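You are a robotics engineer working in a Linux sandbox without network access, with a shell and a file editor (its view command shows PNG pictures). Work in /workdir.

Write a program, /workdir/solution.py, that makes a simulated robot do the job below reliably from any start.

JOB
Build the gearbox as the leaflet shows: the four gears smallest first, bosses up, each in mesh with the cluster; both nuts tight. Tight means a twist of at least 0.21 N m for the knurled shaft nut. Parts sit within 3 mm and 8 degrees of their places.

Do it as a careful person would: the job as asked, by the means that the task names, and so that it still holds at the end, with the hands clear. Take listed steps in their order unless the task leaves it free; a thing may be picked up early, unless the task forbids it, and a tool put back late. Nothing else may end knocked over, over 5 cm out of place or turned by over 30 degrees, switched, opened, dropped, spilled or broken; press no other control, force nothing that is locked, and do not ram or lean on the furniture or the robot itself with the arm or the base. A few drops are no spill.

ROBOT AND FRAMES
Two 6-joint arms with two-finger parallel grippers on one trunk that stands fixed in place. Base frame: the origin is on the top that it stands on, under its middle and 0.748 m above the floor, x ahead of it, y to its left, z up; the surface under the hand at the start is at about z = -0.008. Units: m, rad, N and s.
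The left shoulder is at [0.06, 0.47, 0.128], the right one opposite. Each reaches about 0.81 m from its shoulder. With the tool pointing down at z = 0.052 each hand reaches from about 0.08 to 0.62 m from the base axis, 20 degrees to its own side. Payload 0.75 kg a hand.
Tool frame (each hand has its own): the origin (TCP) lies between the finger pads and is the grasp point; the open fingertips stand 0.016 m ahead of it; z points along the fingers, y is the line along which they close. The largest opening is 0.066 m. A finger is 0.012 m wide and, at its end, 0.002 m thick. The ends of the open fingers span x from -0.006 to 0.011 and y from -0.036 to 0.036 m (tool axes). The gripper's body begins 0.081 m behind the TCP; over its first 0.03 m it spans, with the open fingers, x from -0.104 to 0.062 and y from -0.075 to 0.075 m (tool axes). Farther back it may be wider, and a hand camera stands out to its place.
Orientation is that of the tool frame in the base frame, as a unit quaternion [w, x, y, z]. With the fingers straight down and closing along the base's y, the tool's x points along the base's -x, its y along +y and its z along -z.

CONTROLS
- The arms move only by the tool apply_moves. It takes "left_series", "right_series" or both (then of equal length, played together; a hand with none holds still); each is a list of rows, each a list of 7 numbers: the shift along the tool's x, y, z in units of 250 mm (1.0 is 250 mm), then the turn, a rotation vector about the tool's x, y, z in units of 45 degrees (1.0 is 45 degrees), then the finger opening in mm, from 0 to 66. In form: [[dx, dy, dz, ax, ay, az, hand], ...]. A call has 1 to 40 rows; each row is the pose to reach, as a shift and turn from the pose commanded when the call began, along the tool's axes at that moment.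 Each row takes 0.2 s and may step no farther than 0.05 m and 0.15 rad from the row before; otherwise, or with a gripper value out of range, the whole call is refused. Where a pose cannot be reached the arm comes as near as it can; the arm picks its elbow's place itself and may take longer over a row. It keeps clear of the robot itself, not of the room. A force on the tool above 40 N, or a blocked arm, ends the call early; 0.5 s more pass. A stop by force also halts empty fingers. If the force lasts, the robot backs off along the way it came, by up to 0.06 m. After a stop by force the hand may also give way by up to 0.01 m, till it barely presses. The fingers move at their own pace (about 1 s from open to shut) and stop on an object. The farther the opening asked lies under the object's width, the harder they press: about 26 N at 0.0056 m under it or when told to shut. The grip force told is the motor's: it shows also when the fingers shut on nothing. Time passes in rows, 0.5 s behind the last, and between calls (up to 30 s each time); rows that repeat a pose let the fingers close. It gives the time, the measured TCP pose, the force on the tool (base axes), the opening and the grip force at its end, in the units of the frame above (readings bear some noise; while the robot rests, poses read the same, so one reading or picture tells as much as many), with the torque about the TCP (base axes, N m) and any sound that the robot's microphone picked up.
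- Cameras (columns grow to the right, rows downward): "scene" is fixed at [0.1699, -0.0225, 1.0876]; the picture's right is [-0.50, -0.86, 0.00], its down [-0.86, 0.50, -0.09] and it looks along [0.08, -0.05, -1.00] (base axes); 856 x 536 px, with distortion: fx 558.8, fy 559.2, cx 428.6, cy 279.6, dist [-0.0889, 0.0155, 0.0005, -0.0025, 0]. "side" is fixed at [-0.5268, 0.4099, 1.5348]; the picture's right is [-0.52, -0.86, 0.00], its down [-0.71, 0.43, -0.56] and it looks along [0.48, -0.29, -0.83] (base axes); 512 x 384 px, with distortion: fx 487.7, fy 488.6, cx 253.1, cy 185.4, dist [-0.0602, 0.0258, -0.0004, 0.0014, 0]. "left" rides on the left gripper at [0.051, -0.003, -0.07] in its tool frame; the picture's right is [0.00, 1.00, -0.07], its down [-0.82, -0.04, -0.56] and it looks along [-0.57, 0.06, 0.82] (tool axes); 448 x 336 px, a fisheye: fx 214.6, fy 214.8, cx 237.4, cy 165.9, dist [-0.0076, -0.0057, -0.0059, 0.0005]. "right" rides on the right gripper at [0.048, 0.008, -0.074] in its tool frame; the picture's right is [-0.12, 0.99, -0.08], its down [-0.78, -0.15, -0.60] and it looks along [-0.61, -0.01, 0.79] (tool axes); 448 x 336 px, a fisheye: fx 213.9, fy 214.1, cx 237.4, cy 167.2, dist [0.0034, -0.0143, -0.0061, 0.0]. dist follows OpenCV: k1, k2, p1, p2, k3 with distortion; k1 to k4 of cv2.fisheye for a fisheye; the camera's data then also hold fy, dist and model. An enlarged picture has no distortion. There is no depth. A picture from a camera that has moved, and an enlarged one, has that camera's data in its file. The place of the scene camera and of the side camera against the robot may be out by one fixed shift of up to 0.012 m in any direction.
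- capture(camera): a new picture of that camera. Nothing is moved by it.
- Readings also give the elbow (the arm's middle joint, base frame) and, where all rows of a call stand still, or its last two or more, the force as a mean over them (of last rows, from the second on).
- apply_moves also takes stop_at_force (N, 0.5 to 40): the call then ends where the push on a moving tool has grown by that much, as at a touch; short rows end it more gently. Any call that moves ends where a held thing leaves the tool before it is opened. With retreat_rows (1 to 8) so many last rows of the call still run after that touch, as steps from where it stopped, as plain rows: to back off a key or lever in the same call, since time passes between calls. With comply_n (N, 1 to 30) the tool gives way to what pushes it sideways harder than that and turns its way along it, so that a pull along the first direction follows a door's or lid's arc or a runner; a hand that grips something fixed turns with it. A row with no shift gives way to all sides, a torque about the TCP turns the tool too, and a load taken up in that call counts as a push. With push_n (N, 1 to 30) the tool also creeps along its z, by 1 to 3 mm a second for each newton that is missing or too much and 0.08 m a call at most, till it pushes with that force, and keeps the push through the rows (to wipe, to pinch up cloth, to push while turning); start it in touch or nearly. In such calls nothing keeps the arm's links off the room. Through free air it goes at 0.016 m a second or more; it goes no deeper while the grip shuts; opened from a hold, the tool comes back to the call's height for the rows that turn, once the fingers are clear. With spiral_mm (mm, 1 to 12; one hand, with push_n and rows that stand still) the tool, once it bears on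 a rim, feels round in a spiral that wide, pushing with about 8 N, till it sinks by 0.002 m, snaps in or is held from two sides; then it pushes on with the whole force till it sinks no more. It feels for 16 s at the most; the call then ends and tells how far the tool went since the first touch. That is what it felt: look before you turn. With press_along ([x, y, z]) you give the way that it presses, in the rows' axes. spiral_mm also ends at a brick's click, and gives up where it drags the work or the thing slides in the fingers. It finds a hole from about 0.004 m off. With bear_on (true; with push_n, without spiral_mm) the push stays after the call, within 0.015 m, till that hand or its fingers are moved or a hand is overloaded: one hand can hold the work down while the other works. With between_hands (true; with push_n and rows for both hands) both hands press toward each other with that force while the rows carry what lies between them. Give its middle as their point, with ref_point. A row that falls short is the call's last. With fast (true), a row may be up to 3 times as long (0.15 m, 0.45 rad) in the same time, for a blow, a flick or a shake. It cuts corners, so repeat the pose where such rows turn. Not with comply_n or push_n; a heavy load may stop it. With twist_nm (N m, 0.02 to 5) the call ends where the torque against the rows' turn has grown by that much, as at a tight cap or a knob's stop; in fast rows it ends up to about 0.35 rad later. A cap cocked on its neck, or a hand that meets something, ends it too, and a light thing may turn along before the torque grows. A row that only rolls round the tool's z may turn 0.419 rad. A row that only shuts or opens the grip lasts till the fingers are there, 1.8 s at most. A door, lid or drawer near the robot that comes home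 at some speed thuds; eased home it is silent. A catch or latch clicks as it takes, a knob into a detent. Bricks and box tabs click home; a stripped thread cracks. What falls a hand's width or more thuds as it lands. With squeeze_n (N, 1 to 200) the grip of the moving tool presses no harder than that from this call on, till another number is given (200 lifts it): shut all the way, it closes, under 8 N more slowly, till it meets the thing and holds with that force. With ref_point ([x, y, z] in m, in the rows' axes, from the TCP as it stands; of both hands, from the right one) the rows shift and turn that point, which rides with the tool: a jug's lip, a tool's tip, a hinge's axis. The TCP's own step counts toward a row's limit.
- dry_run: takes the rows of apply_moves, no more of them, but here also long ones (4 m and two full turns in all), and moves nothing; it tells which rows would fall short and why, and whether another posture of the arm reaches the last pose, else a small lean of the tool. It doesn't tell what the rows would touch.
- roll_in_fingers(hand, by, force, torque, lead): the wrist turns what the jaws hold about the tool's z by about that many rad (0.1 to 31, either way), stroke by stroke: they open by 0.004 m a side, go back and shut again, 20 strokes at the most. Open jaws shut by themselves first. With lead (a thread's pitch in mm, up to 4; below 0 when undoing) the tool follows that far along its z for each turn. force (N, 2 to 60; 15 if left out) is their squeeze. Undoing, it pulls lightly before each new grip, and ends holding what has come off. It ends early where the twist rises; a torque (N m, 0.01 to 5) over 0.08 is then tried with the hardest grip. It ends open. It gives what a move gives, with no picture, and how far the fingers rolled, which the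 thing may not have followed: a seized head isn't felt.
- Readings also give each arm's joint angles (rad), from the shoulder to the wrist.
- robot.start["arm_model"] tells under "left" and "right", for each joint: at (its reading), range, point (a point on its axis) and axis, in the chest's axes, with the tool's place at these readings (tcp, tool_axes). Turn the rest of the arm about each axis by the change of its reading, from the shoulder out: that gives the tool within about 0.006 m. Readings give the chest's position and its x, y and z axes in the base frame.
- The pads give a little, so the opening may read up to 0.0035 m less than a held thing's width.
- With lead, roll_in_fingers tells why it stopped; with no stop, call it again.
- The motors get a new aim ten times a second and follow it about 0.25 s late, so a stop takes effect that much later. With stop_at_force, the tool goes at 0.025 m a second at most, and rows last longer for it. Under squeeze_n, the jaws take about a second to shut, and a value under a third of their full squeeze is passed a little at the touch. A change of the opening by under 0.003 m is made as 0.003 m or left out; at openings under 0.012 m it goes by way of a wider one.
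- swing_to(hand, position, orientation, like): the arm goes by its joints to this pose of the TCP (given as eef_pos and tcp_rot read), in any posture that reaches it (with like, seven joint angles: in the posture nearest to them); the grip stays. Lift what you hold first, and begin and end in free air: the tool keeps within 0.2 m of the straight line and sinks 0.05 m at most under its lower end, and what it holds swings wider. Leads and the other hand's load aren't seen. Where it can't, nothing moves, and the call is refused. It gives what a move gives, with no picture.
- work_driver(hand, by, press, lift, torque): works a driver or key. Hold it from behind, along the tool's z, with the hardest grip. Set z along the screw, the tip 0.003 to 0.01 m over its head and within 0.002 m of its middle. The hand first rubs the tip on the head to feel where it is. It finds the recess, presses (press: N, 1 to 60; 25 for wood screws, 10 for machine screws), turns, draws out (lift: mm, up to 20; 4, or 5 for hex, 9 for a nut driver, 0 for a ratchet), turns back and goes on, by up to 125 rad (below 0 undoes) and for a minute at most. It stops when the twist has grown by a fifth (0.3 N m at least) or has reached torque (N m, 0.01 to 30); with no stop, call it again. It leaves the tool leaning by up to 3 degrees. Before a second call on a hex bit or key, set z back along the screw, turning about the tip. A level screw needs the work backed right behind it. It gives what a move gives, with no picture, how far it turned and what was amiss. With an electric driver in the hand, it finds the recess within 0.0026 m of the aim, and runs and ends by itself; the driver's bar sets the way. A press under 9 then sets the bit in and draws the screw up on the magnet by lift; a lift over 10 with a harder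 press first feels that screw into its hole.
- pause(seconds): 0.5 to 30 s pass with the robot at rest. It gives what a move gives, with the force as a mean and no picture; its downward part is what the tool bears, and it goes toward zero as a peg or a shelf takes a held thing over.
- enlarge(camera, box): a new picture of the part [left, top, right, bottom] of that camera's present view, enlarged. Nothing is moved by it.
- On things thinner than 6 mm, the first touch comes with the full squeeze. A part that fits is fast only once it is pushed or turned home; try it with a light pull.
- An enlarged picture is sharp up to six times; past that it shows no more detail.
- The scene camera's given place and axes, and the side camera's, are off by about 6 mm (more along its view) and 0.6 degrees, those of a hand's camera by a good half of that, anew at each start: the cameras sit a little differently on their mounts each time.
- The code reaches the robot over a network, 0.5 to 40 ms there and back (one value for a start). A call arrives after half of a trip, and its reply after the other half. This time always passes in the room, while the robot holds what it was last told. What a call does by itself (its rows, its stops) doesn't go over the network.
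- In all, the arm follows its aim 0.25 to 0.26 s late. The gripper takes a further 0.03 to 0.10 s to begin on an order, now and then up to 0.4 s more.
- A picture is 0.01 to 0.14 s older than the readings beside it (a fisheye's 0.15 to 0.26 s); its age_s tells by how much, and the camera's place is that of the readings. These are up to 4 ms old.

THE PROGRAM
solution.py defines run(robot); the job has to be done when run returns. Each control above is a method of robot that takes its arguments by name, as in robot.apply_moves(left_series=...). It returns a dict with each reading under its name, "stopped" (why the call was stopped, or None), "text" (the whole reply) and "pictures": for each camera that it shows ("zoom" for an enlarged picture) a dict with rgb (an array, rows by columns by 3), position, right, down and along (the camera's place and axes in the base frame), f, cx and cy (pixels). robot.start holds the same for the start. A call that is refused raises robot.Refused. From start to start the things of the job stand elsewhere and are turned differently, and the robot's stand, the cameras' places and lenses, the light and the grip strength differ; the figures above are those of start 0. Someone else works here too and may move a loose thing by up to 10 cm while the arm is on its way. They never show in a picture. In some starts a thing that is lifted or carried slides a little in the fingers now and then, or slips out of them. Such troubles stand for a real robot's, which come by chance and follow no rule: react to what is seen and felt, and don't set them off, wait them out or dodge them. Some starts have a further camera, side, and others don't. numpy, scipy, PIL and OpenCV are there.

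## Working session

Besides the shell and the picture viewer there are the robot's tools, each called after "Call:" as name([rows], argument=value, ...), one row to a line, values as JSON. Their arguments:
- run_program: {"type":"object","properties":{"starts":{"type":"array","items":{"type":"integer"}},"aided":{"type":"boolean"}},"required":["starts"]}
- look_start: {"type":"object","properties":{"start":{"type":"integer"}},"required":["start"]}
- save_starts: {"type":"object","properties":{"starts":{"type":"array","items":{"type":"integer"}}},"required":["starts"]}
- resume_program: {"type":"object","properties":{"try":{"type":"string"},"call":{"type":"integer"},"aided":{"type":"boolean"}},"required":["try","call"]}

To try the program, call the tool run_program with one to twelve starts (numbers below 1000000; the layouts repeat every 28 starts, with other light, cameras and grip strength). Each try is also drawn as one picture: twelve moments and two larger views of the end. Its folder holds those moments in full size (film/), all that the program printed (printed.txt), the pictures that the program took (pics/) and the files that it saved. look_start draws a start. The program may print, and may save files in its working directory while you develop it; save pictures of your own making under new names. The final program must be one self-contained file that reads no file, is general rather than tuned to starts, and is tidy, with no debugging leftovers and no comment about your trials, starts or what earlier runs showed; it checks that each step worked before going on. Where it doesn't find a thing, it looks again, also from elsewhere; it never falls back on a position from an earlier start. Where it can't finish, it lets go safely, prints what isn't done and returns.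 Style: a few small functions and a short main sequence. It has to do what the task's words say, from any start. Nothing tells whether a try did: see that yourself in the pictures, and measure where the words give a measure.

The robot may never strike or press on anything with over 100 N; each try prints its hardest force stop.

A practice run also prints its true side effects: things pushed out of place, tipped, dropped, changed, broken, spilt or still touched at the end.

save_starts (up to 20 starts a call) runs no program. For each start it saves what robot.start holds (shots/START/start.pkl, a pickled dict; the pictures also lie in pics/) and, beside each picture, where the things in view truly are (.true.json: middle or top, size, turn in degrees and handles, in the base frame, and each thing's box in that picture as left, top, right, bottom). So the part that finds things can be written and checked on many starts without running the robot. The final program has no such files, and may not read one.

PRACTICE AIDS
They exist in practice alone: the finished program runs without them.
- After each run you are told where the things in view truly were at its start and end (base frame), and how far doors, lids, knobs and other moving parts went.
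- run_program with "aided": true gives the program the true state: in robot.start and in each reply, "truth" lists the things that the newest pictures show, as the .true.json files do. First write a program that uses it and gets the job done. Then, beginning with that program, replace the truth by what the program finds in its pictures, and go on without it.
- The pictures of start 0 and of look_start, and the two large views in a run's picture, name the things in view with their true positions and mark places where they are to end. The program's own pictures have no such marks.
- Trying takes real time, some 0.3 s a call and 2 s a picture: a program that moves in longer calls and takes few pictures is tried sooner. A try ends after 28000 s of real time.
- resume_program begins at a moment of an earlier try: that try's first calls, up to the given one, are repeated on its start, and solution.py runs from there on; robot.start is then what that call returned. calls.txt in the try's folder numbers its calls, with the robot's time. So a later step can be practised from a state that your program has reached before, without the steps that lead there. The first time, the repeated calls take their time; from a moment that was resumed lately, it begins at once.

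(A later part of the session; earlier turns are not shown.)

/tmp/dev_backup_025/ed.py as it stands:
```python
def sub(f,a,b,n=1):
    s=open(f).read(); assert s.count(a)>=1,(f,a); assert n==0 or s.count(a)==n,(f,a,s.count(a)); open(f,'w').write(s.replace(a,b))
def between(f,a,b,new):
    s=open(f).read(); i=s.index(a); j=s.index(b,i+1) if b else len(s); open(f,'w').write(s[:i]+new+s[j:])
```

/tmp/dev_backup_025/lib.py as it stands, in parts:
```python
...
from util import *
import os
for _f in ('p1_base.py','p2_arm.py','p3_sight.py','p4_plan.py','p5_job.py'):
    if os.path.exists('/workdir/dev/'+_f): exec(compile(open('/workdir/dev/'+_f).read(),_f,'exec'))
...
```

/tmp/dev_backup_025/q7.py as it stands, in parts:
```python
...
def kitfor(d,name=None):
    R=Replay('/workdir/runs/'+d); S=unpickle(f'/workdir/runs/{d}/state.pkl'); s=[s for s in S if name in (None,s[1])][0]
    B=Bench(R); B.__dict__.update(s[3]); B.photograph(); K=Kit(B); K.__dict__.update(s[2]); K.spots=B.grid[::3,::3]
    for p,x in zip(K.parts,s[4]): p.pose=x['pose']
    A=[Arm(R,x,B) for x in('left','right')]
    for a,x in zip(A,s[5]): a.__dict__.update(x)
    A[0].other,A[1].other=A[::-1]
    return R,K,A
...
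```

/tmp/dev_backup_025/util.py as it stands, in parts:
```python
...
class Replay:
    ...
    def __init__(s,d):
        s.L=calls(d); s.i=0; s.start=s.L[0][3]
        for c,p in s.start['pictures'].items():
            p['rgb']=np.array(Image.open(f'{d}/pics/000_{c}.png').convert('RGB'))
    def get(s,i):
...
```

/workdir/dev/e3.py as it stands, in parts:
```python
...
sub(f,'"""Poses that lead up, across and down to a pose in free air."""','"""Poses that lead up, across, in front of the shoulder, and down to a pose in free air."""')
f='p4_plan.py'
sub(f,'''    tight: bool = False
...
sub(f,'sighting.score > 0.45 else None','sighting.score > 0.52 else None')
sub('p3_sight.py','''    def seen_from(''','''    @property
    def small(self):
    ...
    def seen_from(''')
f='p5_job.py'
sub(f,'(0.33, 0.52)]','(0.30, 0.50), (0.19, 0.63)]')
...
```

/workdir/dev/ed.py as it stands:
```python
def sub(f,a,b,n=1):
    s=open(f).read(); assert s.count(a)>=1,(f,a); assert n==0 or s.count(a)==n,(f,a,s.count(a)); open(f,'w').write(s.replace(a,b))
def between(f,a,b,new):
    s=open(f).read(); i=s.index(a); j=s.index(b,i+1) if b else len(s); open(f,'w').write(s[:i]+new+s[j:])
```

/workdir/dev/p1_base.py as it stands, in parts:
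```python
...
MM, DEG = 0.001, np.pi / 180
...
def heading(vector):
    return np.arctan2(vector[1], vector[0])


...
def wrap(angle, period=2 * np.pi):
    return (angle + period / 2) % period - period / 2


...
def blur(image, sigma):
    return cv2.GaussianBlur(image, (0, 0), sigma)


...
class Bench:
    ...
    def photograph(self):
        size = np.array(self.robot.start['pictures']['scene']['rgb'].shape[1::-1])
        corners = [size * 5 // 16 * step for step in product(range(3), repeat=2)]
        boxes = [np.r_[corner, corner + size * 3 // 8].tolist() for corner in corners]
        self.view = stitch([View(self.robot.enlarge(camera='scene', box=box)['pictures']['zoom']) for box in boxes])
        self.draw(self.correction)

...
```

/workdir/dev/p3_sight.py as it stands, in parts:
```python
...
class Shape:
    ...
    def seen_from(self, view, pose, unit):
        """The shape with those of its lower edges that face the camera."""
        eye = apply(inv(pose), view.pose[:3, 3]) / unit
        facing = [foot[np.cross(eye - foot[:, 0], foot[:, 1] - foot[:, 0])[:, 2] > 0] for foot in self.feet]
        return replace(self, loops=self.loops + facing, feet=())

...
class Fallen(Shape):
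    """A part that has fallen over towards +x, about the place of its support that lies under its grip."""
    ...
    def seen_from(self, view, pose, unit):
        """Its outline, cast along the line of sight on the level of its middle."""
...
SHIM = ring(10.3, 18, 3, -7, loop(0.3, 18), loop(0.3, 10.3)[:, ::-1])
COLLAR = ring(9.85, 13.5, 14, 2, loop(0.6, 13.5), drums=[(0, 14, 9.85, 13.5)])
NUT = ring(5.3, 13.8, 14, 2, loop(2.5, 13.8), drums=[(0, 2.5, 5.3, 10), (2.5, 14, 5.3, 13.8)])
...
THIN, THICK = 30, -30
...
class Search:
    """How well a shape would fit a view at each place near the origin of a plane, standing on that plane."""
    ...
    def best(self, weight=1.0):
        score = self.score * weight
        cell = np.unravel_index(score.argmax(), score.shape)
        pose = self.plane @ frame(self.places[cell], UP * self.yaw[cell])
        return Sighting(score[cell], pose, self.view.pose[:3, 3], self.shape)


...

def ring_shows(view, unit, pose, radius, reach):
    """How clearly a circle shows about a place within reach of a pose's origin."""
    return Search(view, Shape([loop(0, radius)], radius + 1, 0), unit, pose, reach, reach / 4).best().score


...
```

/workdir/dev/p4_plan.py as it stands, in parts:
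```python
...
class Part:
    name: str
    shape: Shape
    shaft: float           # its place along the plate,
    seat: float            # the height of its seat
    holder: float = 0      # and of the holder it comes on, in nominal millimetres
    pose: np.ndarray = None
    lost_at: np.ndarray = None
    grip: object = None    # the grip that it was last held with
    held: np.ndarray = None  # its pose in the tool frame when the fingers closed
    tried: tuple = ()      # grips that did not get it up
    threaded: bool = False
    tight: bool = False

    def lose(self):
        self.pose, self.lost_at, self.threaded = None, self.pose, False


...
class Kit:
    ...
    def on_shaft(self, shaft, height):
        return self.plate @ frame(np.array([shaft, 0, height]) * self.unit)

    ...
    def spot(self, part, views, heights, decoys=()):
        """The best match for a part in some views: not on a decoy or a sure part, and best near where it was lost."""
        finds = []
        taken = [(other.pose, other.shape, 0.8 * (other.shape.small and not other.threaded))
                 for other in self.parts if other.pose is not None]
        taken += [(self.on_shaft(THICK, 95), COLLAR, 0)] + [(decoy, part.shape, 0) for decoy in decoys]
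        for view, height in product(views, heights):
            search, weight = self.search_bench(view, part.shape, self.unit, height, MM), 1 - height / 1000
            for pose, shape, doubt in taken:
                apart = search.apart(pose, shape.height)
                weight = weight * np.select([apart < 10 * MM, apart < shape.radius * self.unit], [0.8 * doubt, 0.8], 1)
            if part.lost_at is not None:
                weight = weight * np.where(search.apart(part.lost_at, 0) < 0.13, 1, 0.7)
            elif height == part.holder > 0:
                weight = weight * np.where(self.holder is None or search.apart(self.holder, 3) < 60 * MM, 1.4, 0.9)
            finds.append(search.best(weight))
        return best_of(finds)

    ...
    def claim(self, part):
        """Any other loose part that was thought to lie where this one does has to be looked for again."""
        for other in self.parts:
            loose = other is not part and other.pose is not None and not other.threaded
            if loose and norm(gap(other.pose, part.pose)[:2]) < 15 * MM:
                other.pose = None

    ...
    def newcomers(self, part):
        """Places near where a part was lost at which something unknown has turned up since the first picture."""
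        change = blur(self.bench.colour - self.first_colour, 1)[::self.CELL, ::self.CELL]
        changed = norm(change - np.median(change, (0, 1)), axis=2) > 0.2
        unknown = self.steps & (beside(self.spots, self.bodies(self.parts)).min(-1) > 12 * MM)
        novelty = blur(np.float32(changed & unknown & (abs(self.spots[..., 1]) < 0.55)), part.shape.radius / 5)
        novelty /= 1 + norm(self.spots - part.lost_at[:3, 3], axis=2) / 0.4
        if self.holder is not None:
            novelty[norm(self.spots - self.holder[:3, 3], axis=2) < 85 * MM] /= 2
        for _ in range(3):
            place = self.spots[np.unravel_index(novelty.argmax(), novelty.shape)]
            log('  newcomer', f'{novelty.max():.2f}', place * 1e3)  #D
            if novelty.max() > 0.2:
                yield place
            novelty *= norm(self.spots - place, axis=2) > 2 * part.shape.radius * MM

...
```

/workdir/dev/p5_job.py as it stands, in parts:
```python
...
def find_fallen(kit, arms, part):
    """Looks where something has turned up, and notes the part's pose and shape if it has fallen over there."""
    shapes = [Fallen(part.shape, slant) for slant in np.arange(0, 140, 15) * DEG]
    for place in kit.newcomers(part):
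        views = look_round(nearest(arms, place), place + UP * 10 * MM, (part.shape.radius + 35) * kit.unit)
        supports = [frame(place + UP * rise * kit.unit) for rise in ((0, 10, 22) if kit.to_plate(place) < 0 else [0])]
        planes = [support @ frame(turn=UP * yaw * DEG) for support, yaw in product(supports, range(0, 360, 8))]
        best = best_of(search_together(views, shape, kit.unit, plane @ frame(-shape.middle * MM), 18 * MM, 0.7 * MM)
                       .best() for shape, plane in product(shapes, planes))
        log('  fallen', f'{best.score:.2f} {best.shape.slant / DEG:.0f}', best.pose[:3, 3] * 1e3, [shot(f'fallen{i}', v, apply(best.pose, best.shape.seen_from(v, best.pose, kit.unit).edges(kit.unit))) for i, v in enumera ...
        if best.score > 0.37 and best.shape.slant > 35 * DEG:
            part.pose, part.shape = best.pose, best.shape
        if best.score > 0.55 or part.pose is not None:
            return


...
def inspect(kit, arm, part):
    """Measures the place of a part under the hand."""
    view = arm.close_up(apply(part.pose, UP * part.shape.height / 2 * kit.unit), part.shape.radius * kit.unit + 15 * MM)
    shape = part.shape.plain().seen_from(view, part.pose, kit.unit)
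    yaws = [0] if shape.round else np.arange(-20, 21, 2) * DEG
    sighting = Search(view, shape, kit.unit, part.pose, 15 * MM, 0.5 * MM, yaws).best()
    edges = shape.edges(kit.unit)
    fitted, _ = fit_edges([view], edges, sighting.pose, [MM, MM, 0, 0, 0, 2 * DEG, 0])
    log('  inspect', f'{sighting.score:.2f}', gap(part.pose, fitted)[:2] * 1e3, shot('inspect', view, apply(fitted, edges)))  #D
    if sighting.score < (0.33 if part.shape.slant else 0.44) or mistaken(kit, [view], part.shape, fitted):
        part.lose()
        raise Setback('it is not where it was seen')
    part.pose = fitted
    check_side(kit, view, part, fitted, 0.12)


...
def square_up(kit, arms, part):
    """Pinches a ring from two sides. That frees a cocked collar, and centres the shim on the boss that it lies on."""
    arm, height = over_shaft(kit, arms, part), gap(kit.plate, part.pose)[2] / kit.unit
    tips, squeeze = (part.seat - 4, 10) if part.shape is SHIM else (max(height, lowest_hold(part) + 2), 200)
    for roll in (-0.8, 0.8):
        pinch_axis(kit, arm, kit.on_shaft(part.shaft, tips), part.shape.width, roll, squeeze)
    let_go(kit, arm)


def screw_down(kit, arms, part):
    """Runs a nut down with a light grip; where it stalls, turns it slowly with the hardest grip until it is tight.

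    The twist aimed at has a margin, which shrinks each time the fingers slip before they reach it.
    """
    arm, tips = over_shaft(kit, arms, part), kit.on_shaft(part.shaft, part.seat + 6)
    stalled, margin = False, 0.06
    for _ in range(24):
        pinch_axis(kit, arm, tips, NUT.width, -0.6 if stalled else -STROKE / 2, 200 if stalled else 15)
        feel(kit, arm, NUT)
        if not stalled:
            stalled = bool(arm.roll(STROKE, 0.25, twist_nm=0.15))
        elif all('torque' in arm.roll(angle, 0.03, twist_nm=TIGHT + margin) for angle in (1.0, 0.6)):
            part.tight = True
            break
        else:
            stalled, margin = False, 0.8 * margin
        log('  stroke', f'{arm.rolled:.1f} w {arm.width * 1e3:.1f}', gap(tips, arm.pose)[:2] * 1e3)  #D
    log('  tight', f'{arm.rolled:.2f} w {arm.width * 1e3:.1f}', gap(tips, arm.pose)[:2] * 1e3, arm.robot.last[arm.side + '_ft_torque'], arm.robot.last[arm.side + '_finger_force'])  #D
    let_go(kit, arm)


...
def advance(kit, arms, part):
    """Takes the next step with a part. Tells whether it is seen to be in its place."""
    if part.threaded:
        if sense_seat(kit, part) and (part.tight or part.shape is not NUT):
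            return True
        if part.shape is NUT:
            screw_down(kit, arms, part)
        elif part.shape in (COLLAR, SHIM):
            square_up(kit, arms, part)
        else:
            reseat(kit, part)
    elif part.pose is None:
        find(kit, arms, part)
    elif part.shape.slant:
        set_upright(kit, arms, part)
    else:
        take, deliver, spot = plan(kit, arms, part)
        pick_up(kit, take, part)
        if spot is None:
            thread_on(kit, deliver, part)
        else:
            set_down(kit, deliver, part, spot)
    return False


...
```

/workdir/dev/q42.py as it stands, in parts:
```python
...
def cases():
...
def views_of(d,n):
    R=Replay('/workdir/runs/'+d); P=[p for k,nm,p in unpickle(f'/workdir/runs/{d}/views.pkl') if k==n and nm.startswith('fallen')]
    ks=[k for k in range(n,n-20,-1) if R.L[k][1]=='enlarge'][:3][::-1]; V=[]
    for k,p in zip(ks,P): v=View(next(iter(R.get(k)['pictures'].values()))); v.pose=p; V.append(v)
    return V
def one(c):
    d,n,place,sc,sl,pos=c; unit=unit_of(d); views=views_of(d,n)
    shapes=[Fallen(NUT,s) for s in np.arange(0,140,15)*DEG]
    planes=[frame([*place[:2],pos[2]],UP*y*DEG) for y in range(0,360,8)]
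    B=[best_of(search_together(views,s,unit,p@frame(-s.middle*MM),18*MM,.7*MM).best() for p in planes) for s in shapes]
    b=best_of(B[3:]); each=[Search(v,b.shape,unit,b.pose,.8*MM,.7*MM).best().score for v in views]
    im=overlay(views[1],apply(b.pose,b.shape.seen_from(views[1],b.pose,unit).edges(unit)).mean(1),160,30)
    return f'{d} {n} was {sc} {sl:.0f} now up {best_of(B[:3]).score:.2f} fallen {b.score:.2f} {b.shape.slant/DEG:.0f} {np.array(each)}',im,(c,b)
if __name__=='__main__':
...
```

View /tmp/a.png

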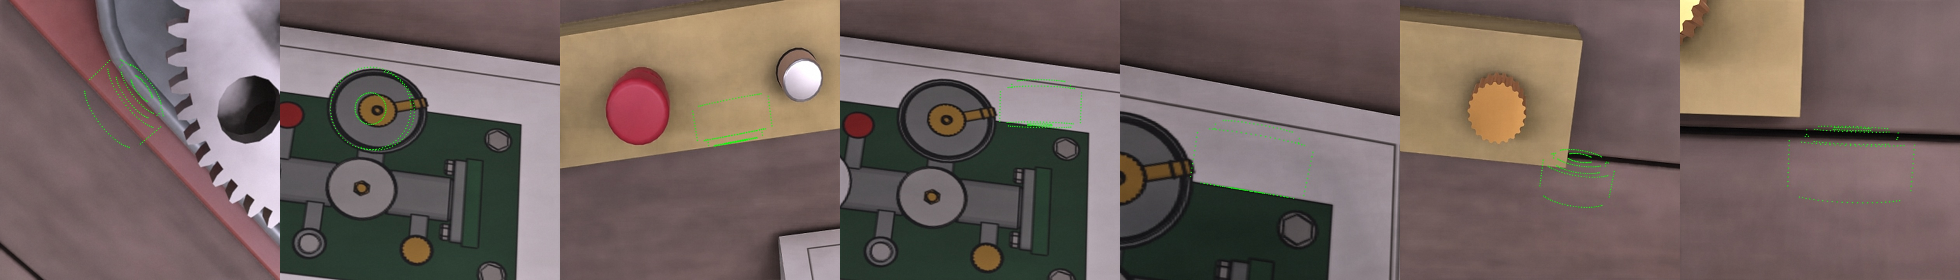

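```bash
cd /workdir/dev && sed -n 42,75p util.py; ls ../runs/031_start44/pics | head -5; python - <<'E'
from ed import *
sub('util.py',"            p['rgb']=np.array(Image.open(f'{d}/pics/000_{c}.png')","            if os.path.exists(f'{d}/pics/000_{c}.png'): p['rgb']=np.array(Image.open(f'{d}/pics/000_{c}.png')")
s=open('util.py').read(); open('util.py','w').write('import os\n'+s)
E
python - <<'E'
import sys; sys.path.insert(0,'/workdir/dev')
from q42 import *
C=list(cases()); print(len(C))
for c in C:
    try: views_of(*c[:2])
    except Exception as e: print(c[:2],e)
E
```

```text
    for c,f in zip(P[::-1],F[::-1]) if len(F)>len(P) else zip(P,F): c[3]['file']=f
    return L
class Replay:
    """Hands out recorded replies in order (skipping to the next call of the asked kind)."""
    class Refused(Exception): pass
    def __init__(s,d):
        s.L=calls(d); s.i=0; s.start=s.L[0][3]
        for c,p in s.start['pictures'].items():
            p['rgb']=np.array(Image.open(f'{d}/pics/000_{c}.png').convert('RGB'))
    def get(s,i):
        r=s.L[i][3]
        if 'file' in r:
            r=dict(r); r['pictures']={c:dict(p,rgb=np.array(Image.open(r['file']).convert('RGB'))) for c,p in r['pictures'].items()}
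        return r
    def __getattr__(s,name):
        def call(**kw):
            s.i+=1
            while s.L[s.i][1]!=name: s.i+=1
            return s.get(s.i)
        return call
085_zoom.json
085_zoom.png
089_zoom.json
089_zoom.png
090_zoom.json
36
pics 123 122
pics 123 122
pics 123 122
pics 123 122
pics 126 125
pics 126 125
pics 126 125
pics 65 64
```

```bash
cd /workdir/dev && sed -i 's/Pool(4)/Pool(2)/' q42.py && time OMP_NUM_THREADS=1 OPENBLAS_NUM_THREADS=1 python q42.py | grep -v "^pics"
```

```text
0 031_start44 94 was 0.45 90 now up 0.24 fallen 0.30 90 [0.36 0.31 0.28]
1 031_start44 176 was 0.46 90 now up 0.33 fallen 0.45 90 [0.42 0.52 0.51]
2 031_start44 257 was 0.48 90 now up 0.27 fallen 0.50 90 [0.45 0.6  0.5 ]
3 031_start44 294 was 0.67 0 now up 0.66 fallen 0.43 45 [0.5  0.44 0.32]
4 032_start46 115 was 0.39 90 now up 0.28 fallen 0.32 90 [0.32 0.32 0.34]
5 032_start46 198 was 0.48 90 now up 0.31 fallen 0.44 90 [0.41 0.55 0.55]
6 032_start46 232 was 0.67 15 now up 0.66 fallen 0.46 45 [0.37 0.45 0.58]
7 033_start32 381 was 0.28 75 now up 0.21 fallen 0.22 105 [0.15 0.29 0.15]
8 033_start32 391 was 0.36 75 now up 0.21 fallen 0.29 90 [0.24 0.35 0.35]
9 033_start32 532 was 0.29 75 now up 0.20 fallen 0.20 105 [0.12 0.2  0.16]
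10 033_start32 542 was 0.38 90 now up 0.21 fallen 0.33 90 [0.2  0.36 0.36]
11 033_start32 585 was 0.39 90 now up 0.20 fallen 0.33 90 [0.2  0.35 0.35]
12 033_start32 629 was 0.38 90 now up 0.20 fallen 0.32 90 [0.22 0.37 0.35]
13 033_start32 673 was 0.38 90 now up 0.21 fallen 0.32 90 [0.2  0.37 0.33]
14 033_start32 717 was 0.37 75 now up 0.21 fallen 0.29 90 [0.25 0.35 0.35]
15 033_start32 727 was 0.28 75 now up 0.19 fallen 0.21 120 [0.32 0.24 0.1 ]
16 034_start51 647 was 0.4 75 now up 0.11 fallen 0.27 75 [0.16 0.38 0.19]
17 034_start51 688 was 0.41 105 now up 0.11 fallen 0.28 75 [0.18 0.38 0.2 ]
18 034_start51 730 was 0.43 105 now up 0.12 fallen 0.30 105 [0.18 0.29 0.28]
19 034_start51 782 was 0.4 105 now up 0.12 fallen 0.26 75 [0.18 0.38 0.18]
20 034_start55 635 was 0.6 0 now up 0.39 fallen 0.35 45 [0.28 0.42 0.29]
21 034_start79 845 was 0.61 0 now up 0.50 fallen 0.41 45 [0.25 0.43 0.54]
22 040_start69 957 was 0.43 90 now up 0.23 fallen 0.42 90 [0.43 0.57 0.38]
23 041_start69 206 was 0.42 90 now up 0.24 fallen 0.42 90 [0.43 0.52 0.44]
24 044_start131 1526 was 0.33 105 now up 0.10 fallen 0.29 90 [0.1  0.39 0.37]
25 044_start131 1536 was 0.37 30 now up 0.37 fallen 0.37 135 [0.32 0.45 0.39]
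26 044_start131 1545 was 0.42 105 now up 0.20 fallen 0.35 105 [0.46 0.13 0.45]
27 044_start131 1567 was 0.43 105 now up 0.20 fallen 0.36 105 [0.48 0.14 0.46]
28 044_start131 1589 was 0.42 105 now up 0.21 fallen 0.35 105 [0.43 0.15 0.45]
29 044_start131 1611 was 0.42 60 now up 0.39 fallen 0.38 135 [0.39 0.42 0.4 ]
30 044_start131 1648 was 0.37 30 now up 0.37 fallen 0.38 135 [0.3  0.46 0.39]
31 044_start131 1657 was 0.41 90 now up 0.19 fallen 0.32 90 [0.3  0.19 0.52]
32 044_start131 1686 was 0.41 90 now up 0.17 fallen 0.32 90 [0.29 0.21 0.48]
33 044_start131 1715 was 0.4 90 now up 0.20 fallen 0.33 90 [0.31 0.22 0.47]
34 044_start131 1744 was 0.41 90 now up 0.17 fallen 0.33 90 [0.31 0.24 0.51]
35 044_start131 1773 was 0.4 90 now up 0.19 fallen 0.31 90 [0.3  0.23 0.53]
real	2m5.631s
user	4m0.635s
sys	0m0.880s
```

View /tmp/a.png

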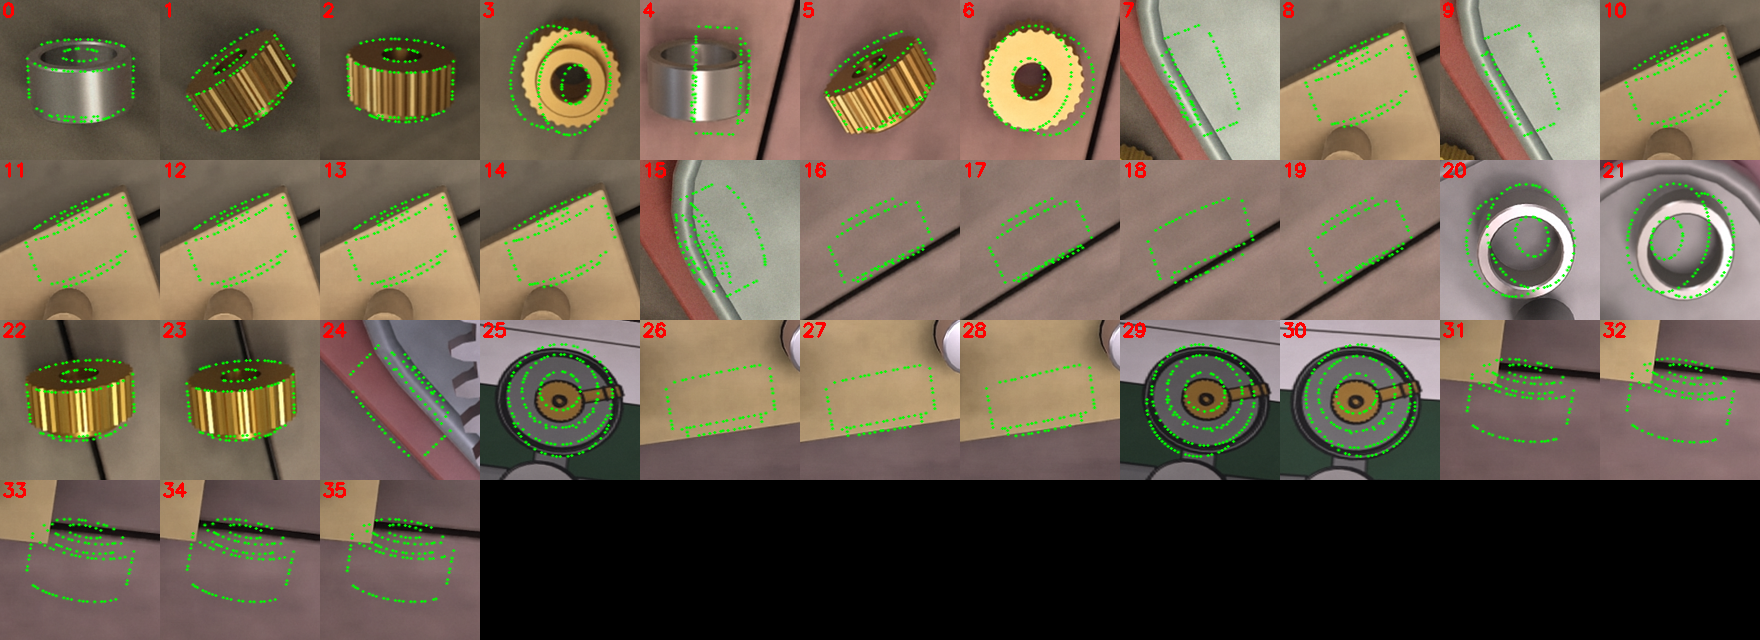

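```bash
cd /workdir/dev && python - <<'E'
from ed import *
sub('p3_sight.py','''def ring_shows(''','''def weakest_side(views, unit, sighting):
    """How clearly the least clear of the four sides of a fallen part's outline shows."""
    scores = np.zeros(4)
    for view, side in product(views, range(4)):
        outline = sighting.shape.seen_from(view, sighting.pose, unit)
        ways = heading((outline.loops[0][:, 0] - sighting.shape.middle).T)
        outline.loops = [outline.loops[0][abs(wrap(ways - side * np.pi / 2)) < np.pi / 4]]
        scores[side] += Search(view, outline, unit, sighting.pose, MM, 0.7 * MM).best().score / len(views)
    return scores.min()


def ring_shows(''')
sub('q42.py','Fallen(NUT,s)',"Fallen(COLLAR if n in(94,115,635,845,647,688,381,391,542,1567,1686,1715) else NUT,s)")
sub('q42.py',"{np.array(each)}'","{np.array(each)} side {weakest_side(views,unit,b):.2f}'")
E
OMP_NUM_THREADS=1 OPENBLAS_NUM_THREADS=1 python q42.py | grep -v "^pics" | sed 's/_start/ /; s/ was .* now//' ; cat q7.py | head -14; cat > q43.py <<'E'
from q7 import *
R,K,A=kitfor('044_start131'); c0=K.bench.colour.copy(); R.i=1507; K.bench.photograph()
ch=blur(K.bench.colour-c0,1); ch-=np.median(ch,(0,1))
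im=np.vstack([np.exp(c0)-12,128+ch*300]).clip(0,255).astype(np.uint8)
cv2.imwrite('/tmp/a.png',cv2.resize(im,None,fx=.6,fy=.6,interpolation=cv2.INTER_AREA)[...,::-1])
E
python q43.py
```

```text
0 031 44 94 up 0.28 fallen 0.45 90 [0.55 0.46 0.49] side 0.45
1 031 44 176 up 0.33 fallen 0.45 90 [0.42 0.52 0.51] side 0.46
2 031 44 257 up 0.27 fallen 0.50 90 [0.45 0.6  0.5 ] side 0.47
3 031 44 294 up 0.66 fallen 0.43 45 [0.5  0.44 0.32] side 0.34
4 032 46 115 up 0.30 fallen 0.40 90 [0.46 0.46 0.39] side 0.38
5 032 46 198 up 0.31 fallen 0.44 90 [0.41 0.55 0.55] side 0.42
6 032 46 232 up 0.66 fallen 0.46 45 [0.37 0.45 0.58] side 0.46
7 033 32 381 up 0.21 fallen 0.22 105 [0.4  0.1  0.12] side 0.10
8 033 32 391 up 0.18 fallen 0.31 90 [0.36 0.3  0.26] side 0.08
9 033 32 532 up 0.20 fallen 0.20 105 [0.12 0.2  0.16] side 0.03
10 033 32 542 up 0.19 fallen 0.33 90 [0.29 0.33 0.31] side 0.13
11 033 32 585 up 0.20 fallen 0.33 90 [0.2  0.35 0.35] side 0.12
12 033 32 629 up 0.20 fallen 0.32 90 [0.22 0.37 0.35] side 0.12
13 033 32 673 up 0.21 fallen 0.32 90 [0.2  0.37 0.33] side 0.12
14 033 32 717 up 0.21 fallen 0.29 90 [0.25 0.35 0.35] side 0.13
15 033 32 727 up 0.19 fallen 0.21 120 [0.32 0.24 0.1 ] side 0.00
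16 034 51 647 up 0.10 fallen 0.29 75 [0.17 0.42 0.19] side 0.09
17 034 51 688 up 0.11 fallen 0.31 75 [0.2  0.41 0.18] side 0.04
18 034 51 730 up 0.12 fallen 0.30 105 [0.18 0.29 0.28] side 0.08
19 034 51 782 up 0.12 fallen 0.26 75 [0.18 0.38 0.18] side 0.12
20 034 55 635 up 0.60 fallen 0.38 45 [0.35 0.54 0.31] side 0.23
21 034 79 845 up 0.61 fallen 0.45 45 [0.29 0.51 0.54] side 0.39
22 040 69 957 up 0.23 fallen 0.42 90 [0.43 0.57 0.38] side 0.32
23 041 69 206 up 0.24 fallen 0.42 90 [0.43 0.52 0.44] side 0.37
24 044 131 1526 up 0.10 fallen 0.29 90 [0.1  0.39 0.37] side 0.12
25 044 131 1536 up 0.37 fallen 0.37 135 [0.32 0.45 0.39] side 0.28
26 044 131 1545 up 0.20 fallen 0.35 105 [0.46 0.13 0.45] side 0.09
27 044 131 1567 up 0.20 fallen 0.36 90 [0.43 0.27 0.45] side 0.09
28 044 131 1589 up 0.21 fallen 0.35 105 [0.43 0.15 0.45] side 0.08
29 044 131 1611 up 0.39 fallen 0.38 135 [0.39 0.42 0.4 ] side 0.31
30 044 131 1648 up 0.37 fallen 0.38 135 [0.3  0.46 0.39] side 0.30
31 044 131 1657 up 0.19 fallen 0.32 90 [0.3  0.19 0.52] side 0.08
32 044 131 1686 up 0.19 fallen 0.31 90 [0.36 0.21 0.35] side 0.12
33 044 131 1715 up 0.20 fallen 0.30 90 [0.32 0.15 0.36] side 0.07
34 044 131 1744 up 0.17 fallen 0.33 90 [0.31 0.24 0.51] side 0.13
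35 044 131 1773 up 0.19 fallen 0.31 90 [0.3  0.23 0.53] side 0.09
from lib import *
def kitfor(d,name=None):
    R=Replay('/workdir/runs/'+d); S=unpickle(f'/workdir/runs/{d}/state.pkl'); s=[s for s in S if name in (None,s[1])][0]
    B=Bench(R); B.__dict__.update(s[3]); B.photograph(); K=Kit(B); K.__dict__.update(s[2]); K.spots=B.grid[::3,::3]
    for p,x in zip(K.parts,s[4]): p.pose=x['pose']
    A=[Arm(R,x,B) for x in('left','right')]
    for a,x in zip(A,s[5]): a.__dict__.update(x)
    A[0].other,A[1].other=A[::-1]
    return R,K,A
if __name__=='__main__':
    R,K,A=kitfor(sys.argv[1]); im=showmap(K.bench,K)
    if len(sys.argv)>2:
        a=A[sys.argv[2]=='right']; a.note(R.L[int(sys.argv[3])][3])
        for q in apply(a.pose,hand_points(a.width)): cv2.circle(im,((q[:2]-K.bench.LOW)*1e3).astype(int)[::-1].tolist(),3,(255,0,0),-1)
```

View /tmp/a.png

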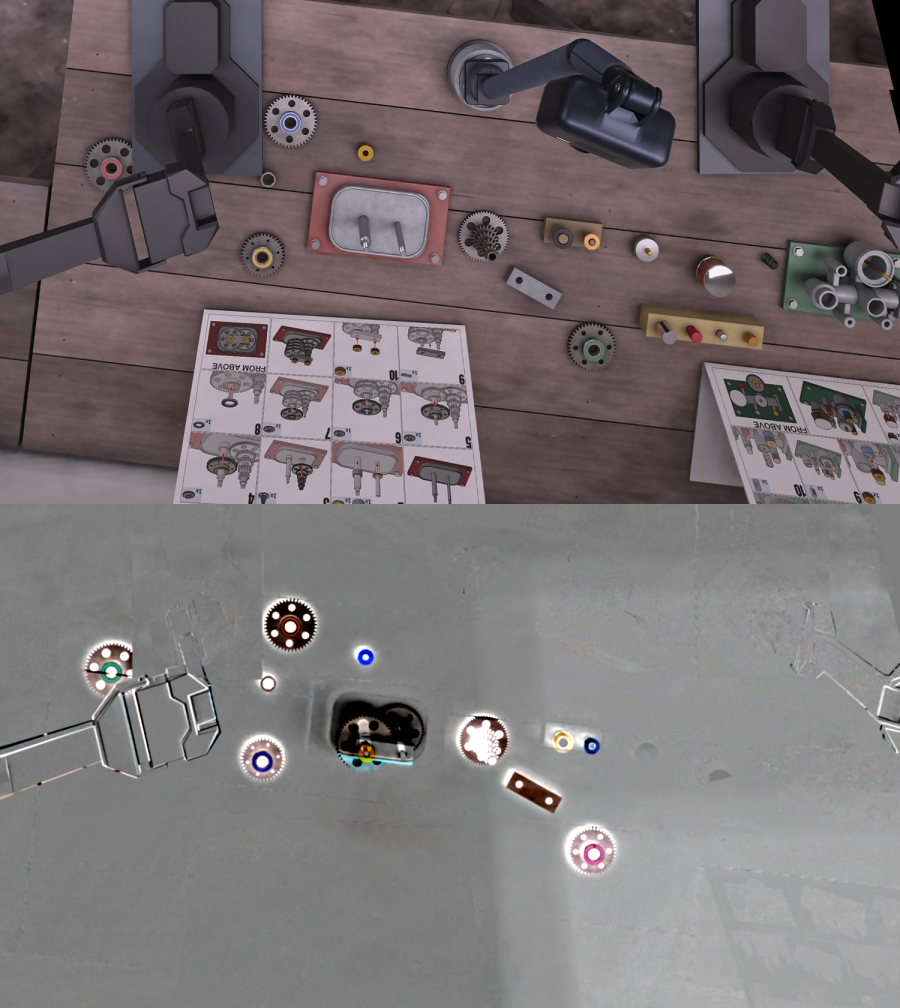

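```bash
cd /workdir/dev && python - <<'E'
from ed import *
sub('p4_plan.py','''        changed = norm(change - np.median(change, (0, 1)), axis=2) > 0.2
''','''        exposure = cv2.medianBlur(np.uint8(100 * np.clip(change + 1, 0, 2)), 51) / 100 - 1
        changed = norm(change - exposure, axis=2) > 0.2
''')
sub('p4_plan.py','''        taken = [(other.pose, other.shape, 0.8 * (other.shape.small and not other.threaded))
                 for other in self.parts if other.pose is not None]
        taken += [(self.on_shaft(THICK, 95), COLLAR, 0)] + [(decoy, part.shape, 0) for decoy in decoys]
''','''        taken = [(other.pose, other.shape, other.shape.small and other.shape is not part.shape and not other.threaded)
                 for other in self.parts if other.pose is not None]
        taken += [(self.on_shaft(THICK, 95), COLLAR, False)] + [(decoy, part.shape, False) for decoy in decoys]
''')
sub('p4_plan.py','''            for pose, shape, doubt in taken:
                apart = search.apart(pose, shape.height)
                weight = weight * np.select([apart < 10 * MM, apart < shape.radius * self.unit], [0.8 * doubt, 0.8], 1)
''','''            for pose, shape, doubtful in taken:
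                apart = search.apart(pose, shape.height)
                weight *= np.select([apart < 10 * MM, apart < shape.radius * self.unit], [0.64 * doubtful, 0.8], 1)
''')
sub('p4_plan.py','weight = weight * np.where','weight *= np.where',2)
sub('p5_job.py','if best.score > 0.37 and best.shape.slant > 35 * DEG:','if best.score > 0.34 and best.shape.slant > 35 * DEG and weakest_side(views, kit.unit, best) > 0.22:')
sub('p5_job.py','''    part.pose = fitted
''','''    part.pose = fitted
    kit.claim(part)
''')
E
awk '/===== black shim/{f=1} /===== first nut/{f=0} f' ../runs/044_start113/log.txt | cut -c1-140; grep -h "force" ../runs/044_start113/log.txt ../runs/044_start90/log.txt | cut -c1-150;  grep "  seat" ../runs/044_start113/log.txt | tail -4; python - <<'E'
import cv2,glob,numpy as np
fs=sorted(glob.glob('/workdir/runs/044_start113/ov/*_seat.jpg'))[-7:-4]+sorted(glob.glob('/workdir/runs/044_start113/ov/*_seat.jpg'))[-1:]
cv2.imwrite('/tmp/a.png',np.hstack([cv2.resize(cv2.imread(f),(480,480)) for f in fs]))
E
```

```text
[651] ===== black shim 706.4
[651] plan black shim 26 (16 10) right [30.   0.  68.3 52.4] None
[654]   inspect 0.71 [-0.5  0.6] 
[654]   rivals ['18:0.77', '14:0.36']
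[656]    descend 0 [-0.1  1.1  0.9]
[657]   at grip [-0.3  0.2 -2.3]
[662]   depth [-2.  -2.9]
[662]   held 0.71 w -1.3 [0.6 0.4 0.3] 
[664]   plate [-0.1  0.4 -1. ] 
[665]    descend 0 [ 0.9 -1.7  0. ]
[667]    descend 1 [-0.2  0.3  0.1]
[668]   enter [-0.  -0.1 -6.7] 0.53
[669]   sink 9 [-0.  -0.   9.6] 
[670]   sink 3 [1.6 2.  8.2] caught
[671]   hop [1.6 2.5 8.3]
[676]   plate [ 0.   0.5 -0.7] 
[678]   on shaft 0.44 
[678]   seat 0.44 [ 0.9 -0.7  1.7]
[678] ===== bridge 744.7
[678] plan bridge 28 (1 1) left [  0.    0.  330.5 263.9] [174.  19.]
[682]   inspect 0.76 [0.4 0. ] 
[684]    descend 0 [-0.9  0.7 -2.9]
[686]    descend 1 [-0.4  0.9 -0.2]
[687]    descend 0 [0.  0.2 0. ]
[687]   at grip [0.  0.1 0. ]
[691]    descend 0 [-0.7  1.   1.2]
[694] plan bridge 1 (0 1) right [ 0.   0.  83.9 83.9] None
[698]   inspect 0.83 [ 0.3 -0.3] 
[700]    descend 0 [-0.3  0.3 -0.1]
[701]    descend 0 [-0.  -0.7 -0.7]
[701]   at grip [ 0.1 -0.7 -0.7]
[706]   depth [0.1 0.1]
[706]   held 0.63 w -0.8 [-0.5 -0.1 -0.3  0.   0.3] 
[708]   plate [ 0.7 -0.1  0.1] 
[709]    descend 0 [0.8 1.1 0.6]
[711]    descend 1 [0.7 0.4 1.8]
[713]    descend 2 [ 0.4  0.4 -0.2]
[714]   enter [ 0.2 -0.5 -4.7] 0.74
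[715]   sink 8 [ 0.  -0.3 12. ] 
[716]   sink 1 [-0.1 -0.2  7.1] 
[717]   sink -3 [0.1 0.2 7.1] caught
[718]   hop [-1.5 -0.1  7.3]
[719]   sink -3 [-1.2  0.3  1.5] 
[724]   plate [ 0.4 -0.1 -0.1] 
[726]   on shaft 0.47 
[726]   seat 0.47 [-0.6  0.1 -0. ]
[296]    .. apply_moves {'stopped': 'stopped in row 15 (left hand): the force on the tool passed its limit at 40 N (the readings are from after the st
[298]    .. apply_moves {'stopped': 'stopped in row 11 (left hand): the force on the tool passed its limit at 40 N (the readings are from after the st
[300]    .. apply_moves {'stopped': 'stopped in row 12 (left hand): the force on the tool passed its limit at 40 N (the readings are from after the st
[302]    .. apply_moves {'stopped': 'stopped in row 12 (left hand): the force on the tool passed its limit at 40 N (the readings are from after the st
[304]    .. apply_moves {'stopped': 'stopped in row 13 (left hand): the force on the tool passed its limit at 40 N (the readings are from after the st
[308]    .. apply_moves {'stopped': 'stopped in row 10 (left hand): the force on the tool passed its limit at 40 N (the readings are from after the st
[310]    .. apply_moves {'stopped': 'stopped in row 11 (left hand): the force on the tool passed its limit at 40 N (the readings are from after the st
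[314]    .. apply_moves {'stopped': 'stopped in row 12 (left hand): the force on the tool passed its limit at 40 N (the readings are from after the st
[400]    .. apply_moves {'stopped': 'stopped in row 7 (left hand): the force on the tool passed its limit at 59 N (the readings are from after the sto
[408]    .. apply_moves {'stopped': 'stopped in row 7 (left hand): the force on the tool passed its limit at 55 N (the readings are from after the sto
[769]   seat 0.76 [-0.3  0.2  7.4]
[808]   seat 0.72 [-0.1  0.1  1.6]
[841]   seat 0.74 [-0.5  0.3  8.3]
[902]   seat 0.70 [-0.2  0.1  1.8]
```

View /tmp/a.png

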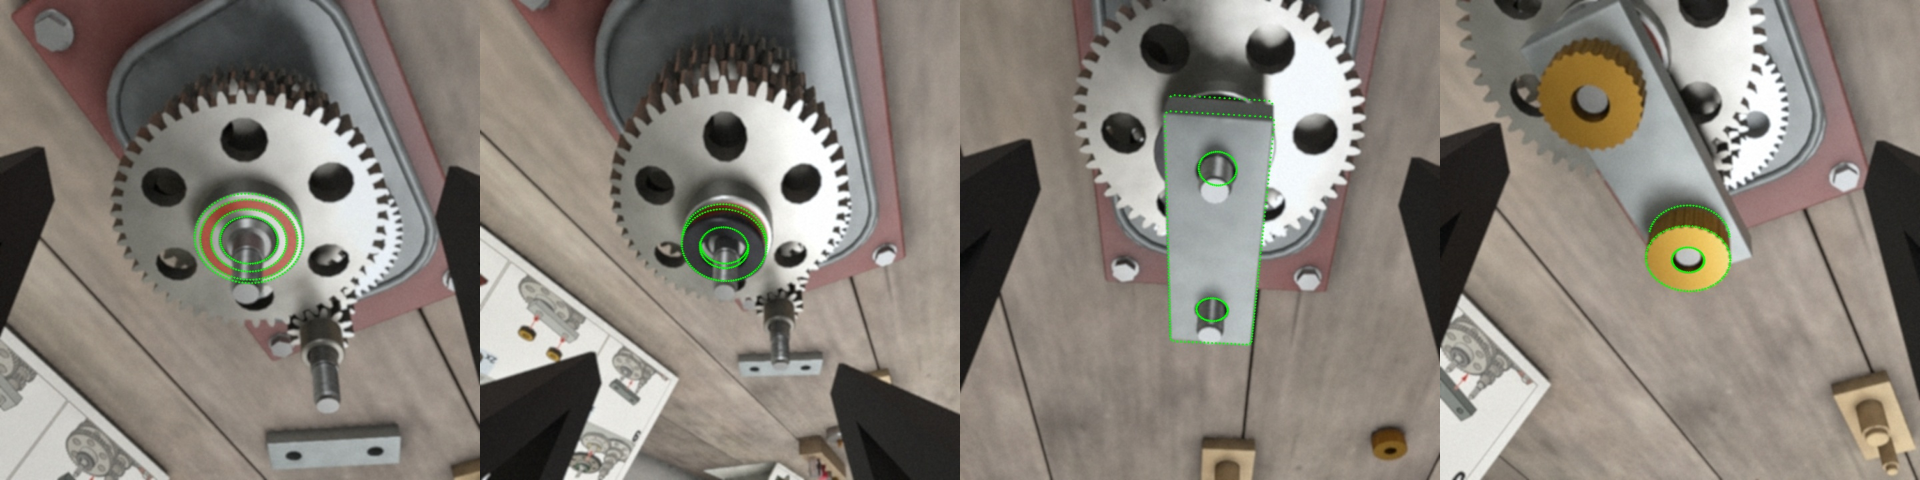

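```bash
cd /workdir/dev && python - <<'E'
from ed import *
sub('p4_plan.py','    tight: bool = False\n','    secured: bool = False  # a nut is tight, a ring has been centred\n')
sub('p5_job.py','part.tight = True','part.secured = True')
sub('p5_job.py','(part.tight or part.shape is not NUT)','(part.secured or part.shape not in (NUT, SHIM))')
sub('p5_job.py','''part.shape.width, roll, squeeze)
''','''part.shape.width, roll, squeeze)
    part.secured = True
''')
sub('p4_plan.py','self.pose, self.lost_at, self.threaded = None, self.pose, False','self.pose, self.lost_at, self.threaded, self.secured = None, self.pose, False, False')
E
./L 044_start113 285 345 150; echo; ./L 044_start90 340 470 150 | grep -v "descend\|rivals"
```

```text
[285]    descend 1 [ 1.9 -0.2  4.6]
[287]    descend 2 [-1.  -0.  -4.4]
[289]    descend 3 [-0.3 -0.2 -2.2]
[290]   enter [ -0.7  -0.5 -11.8] 0.92
[291]   sink 84 [-0.1 -1.7 88.5] 
[292]   sink 78 [ 0.1 -2.6 82.9] 
[293]   sink 72 [ 0.4 -3.2 81.6] caught
[294]   hop [ 0.7 -3.5 80.6]
[295]   sink 70 [ 0.7 -3.6 80.4] caught
[296]    .. apply_moves {'stopped': 'stopped in row 15 (left hand): the force on the tool passed its limit at 40 N (the readings are from after the st
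[296]   hop [ 0.7 -3.6 80. ]
[297]   sink 69 [ 0.8 -3.6 80. ] caught
[298]    .. apply_moves {'stopped': 'stopped in row 11 (left hand): the force on the tool passed its limit at 40 N (the readings are from after the st
[298]   hop [ 0.6 -3.3 80.5]
[299]   sink 69 [ 0.7 -3.4 80.7] caught
[300]    .. apply_moves {'stopped': 'stopped in row 12 (left hand): the force on the tool passed its limit at 40 N (the readings are from after the st
[300]   hop [ 0.6 -3.4 80.8]
[301]   sink 70 [ 0.7 -3.4 80.8] caught
[302]    .. apply_moves {'stopped': 'stopped in row 12 (left hand): the force on the tool passed its limit at 40 N (the readings are from after the st
[302]   hop [ 0.6 -3.4 81. ]
[303]   sink 70 [ 0.6 -3.3 81.1] caught
[304]    .. apply_moves {'stopped': 'stopped in row 13 (left hand): the force on the tool passed its limit at 40 N (the readings are from after the st
[304]   hop [ 0.5 -3.1 81. ]
[305]   sink 70 [ 0.5 -3.1 81. ] caught
[306]   hop [ 0.3 -2.9 81.8]
[307]   sink 71 [ 0.3 -3.  81.8] caught
[308]    .. apply_moves {'stopped': 'stopped in row 10 (left hand): the force on the tool passed its limit at 40 N (the readings are from after the st
[308]   hop [ 0.3 -3.  82. ]
[309]   sink 71 [ 0.3 -3.  82.1] caught
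[310]    .. apply_moves {'stopped': 'stopped in row 11 (left hand): the force on the tool passed its limit at 40 N (the readings are from after the st
[310]   hop [ 0.3 -3.  82.4]
[311]   sink 71 [ 0.3 -2.9 82.4] caught
[312]   hop [ 0.5 -1.9 86.2]
[313]   sink 75 [ 0.6 -1.9 86.3] caught
[314]    .. apply_moves {'stopped': 'stopped in row 12 (left hand): the force on the tool passed its limit at 40 N (the readings are from after the st
[314]   hop [ 0.5 -1.9 91.1]
[315]   sink 80 [ 0.5 -1.9 91.2] caught
[316]   hop [  0.8   0.1 100.5]
[317]   sink 89 [  1.3  -0.5 104.4] caught
[318]   hop [ -1.7  -1.  110.1]
[319]   sink 99 [  0.4   0.  110.4] caught
[320]   hop [ -0.6  -0.1 122.5]
[320] SETBACK 'it catches on its shaft') [array([ 289.7, -119.5,  149.4])]
[323]    descend 0 [ 1.9  1.  -0.2]
[326] plan bronze washer 28 (12 17) left [ 30.    0.  -98.  -68.7] None
[329]   inspect 0.79 [0.2 5.3] 
[329]   rivals ['18:0.35', '14:0.83']
[331]    descend 0 [-1.   1.7 -1.1]
[333]    descend 1 [ 0.9 -1.3  1.2]
[334]   at grip [ 0.6  0.8 -1.5]
[339]   depth [-3.7 -4.7]
[339]   held 0.48 w -1.6 [-0.1  0.1 -6.5] 
[341]   plate [ 0.3 -0.   0.1] 
[342]    descend 0 [ 0.6 -0.5 -1. ]
[344]    descend 1 [ 0.1  0.4 -3. ]

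[354] room large gear 0 0 right [ 0.  88.6]
[354] room largest gear 0 0 right [ 0.  54.1]
[368] room black shim 3 3 left [  0.  -89.8]
[368] room bridge 1 1 right [ 0.  76.4]
[368] room first nut 5 5 left [ 0.  95.5]
[368] room second nut 2 17 right [ 0.  56.5]
[368] ===== bronze washer 156.9
[378] plan bronze washer 24 (17 7) left [ 10.    0.  101.2 -67.4] None
[381]   inspect 0.78 [-1.1 -0.2] 
[384]   at grip [ 0.2 -0.  -0.2]
[389]   depth [0.4 0. ]
[389]   held 0.58 w -3.4 [-1.   0.2 -0.3] 
[391]   plate [ 0.2  0.4 -0.1] 
[395]   enter [-0.1 -0.9 -3.7] 0.76
[396] SETBACK 'it does not go on its shaft') [array([234.4,  50.6, 146.8])]
[400]    .. apply_moves {'stopped': 'stopped in row 7 (left hand): the force on the tool passed its limit at 59 N (the readings are from after the sto
[402] plan bronze washer 10 (3 7) left [ 10.    0.  -68.9 -67.4] None
[405]   inspect 0.76 [5. 2.] 
[408]    .. apply_moves {'stopped': 'stopped in row 7 (left hand): the force on the tool passed its limit at 55 N (the readings are from after the sto
[408]   at grip [-0.7  0.9 -8.3]
[413]   depth [2.9 1.3]
[413]   held 0.49 w -1.7 [ -1.3   0.2 -11.4] 
[415]   plate [ 0.5 -0.3  0.3] 
[423]   enter [-0.1  0.2 -6.5] 0.77
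[424]   sink 95 [-0.  -0.1 95.7] 
[425]   sink 85 [ 0.1 -0.9 86.8] 
[426]   sink 76 [ 0.1 -0.8 78.4] 
[427]   sink 67 [ 0.2 -0.8 70.2] 
[428]   sink 59 [ 0.2 -0.9 62. ] 
[429]   sink 51 [-0.  -1.3 53.1] 
[430]   sink 42 [-0.1 -1.1 44.3] 
[431]   sink 33 [-0.1 -0.8 35. ] 
[432]   sink 29 [-0.2 -0.8 31.3] 
[437]   plate [ 0.8 -0.7  0.8] 
[439]   on shaft 0.52 
[439]   seat 0.52 [-0.5 -0.2 -0.5]
[439] ===== spacer collar 289.3
```

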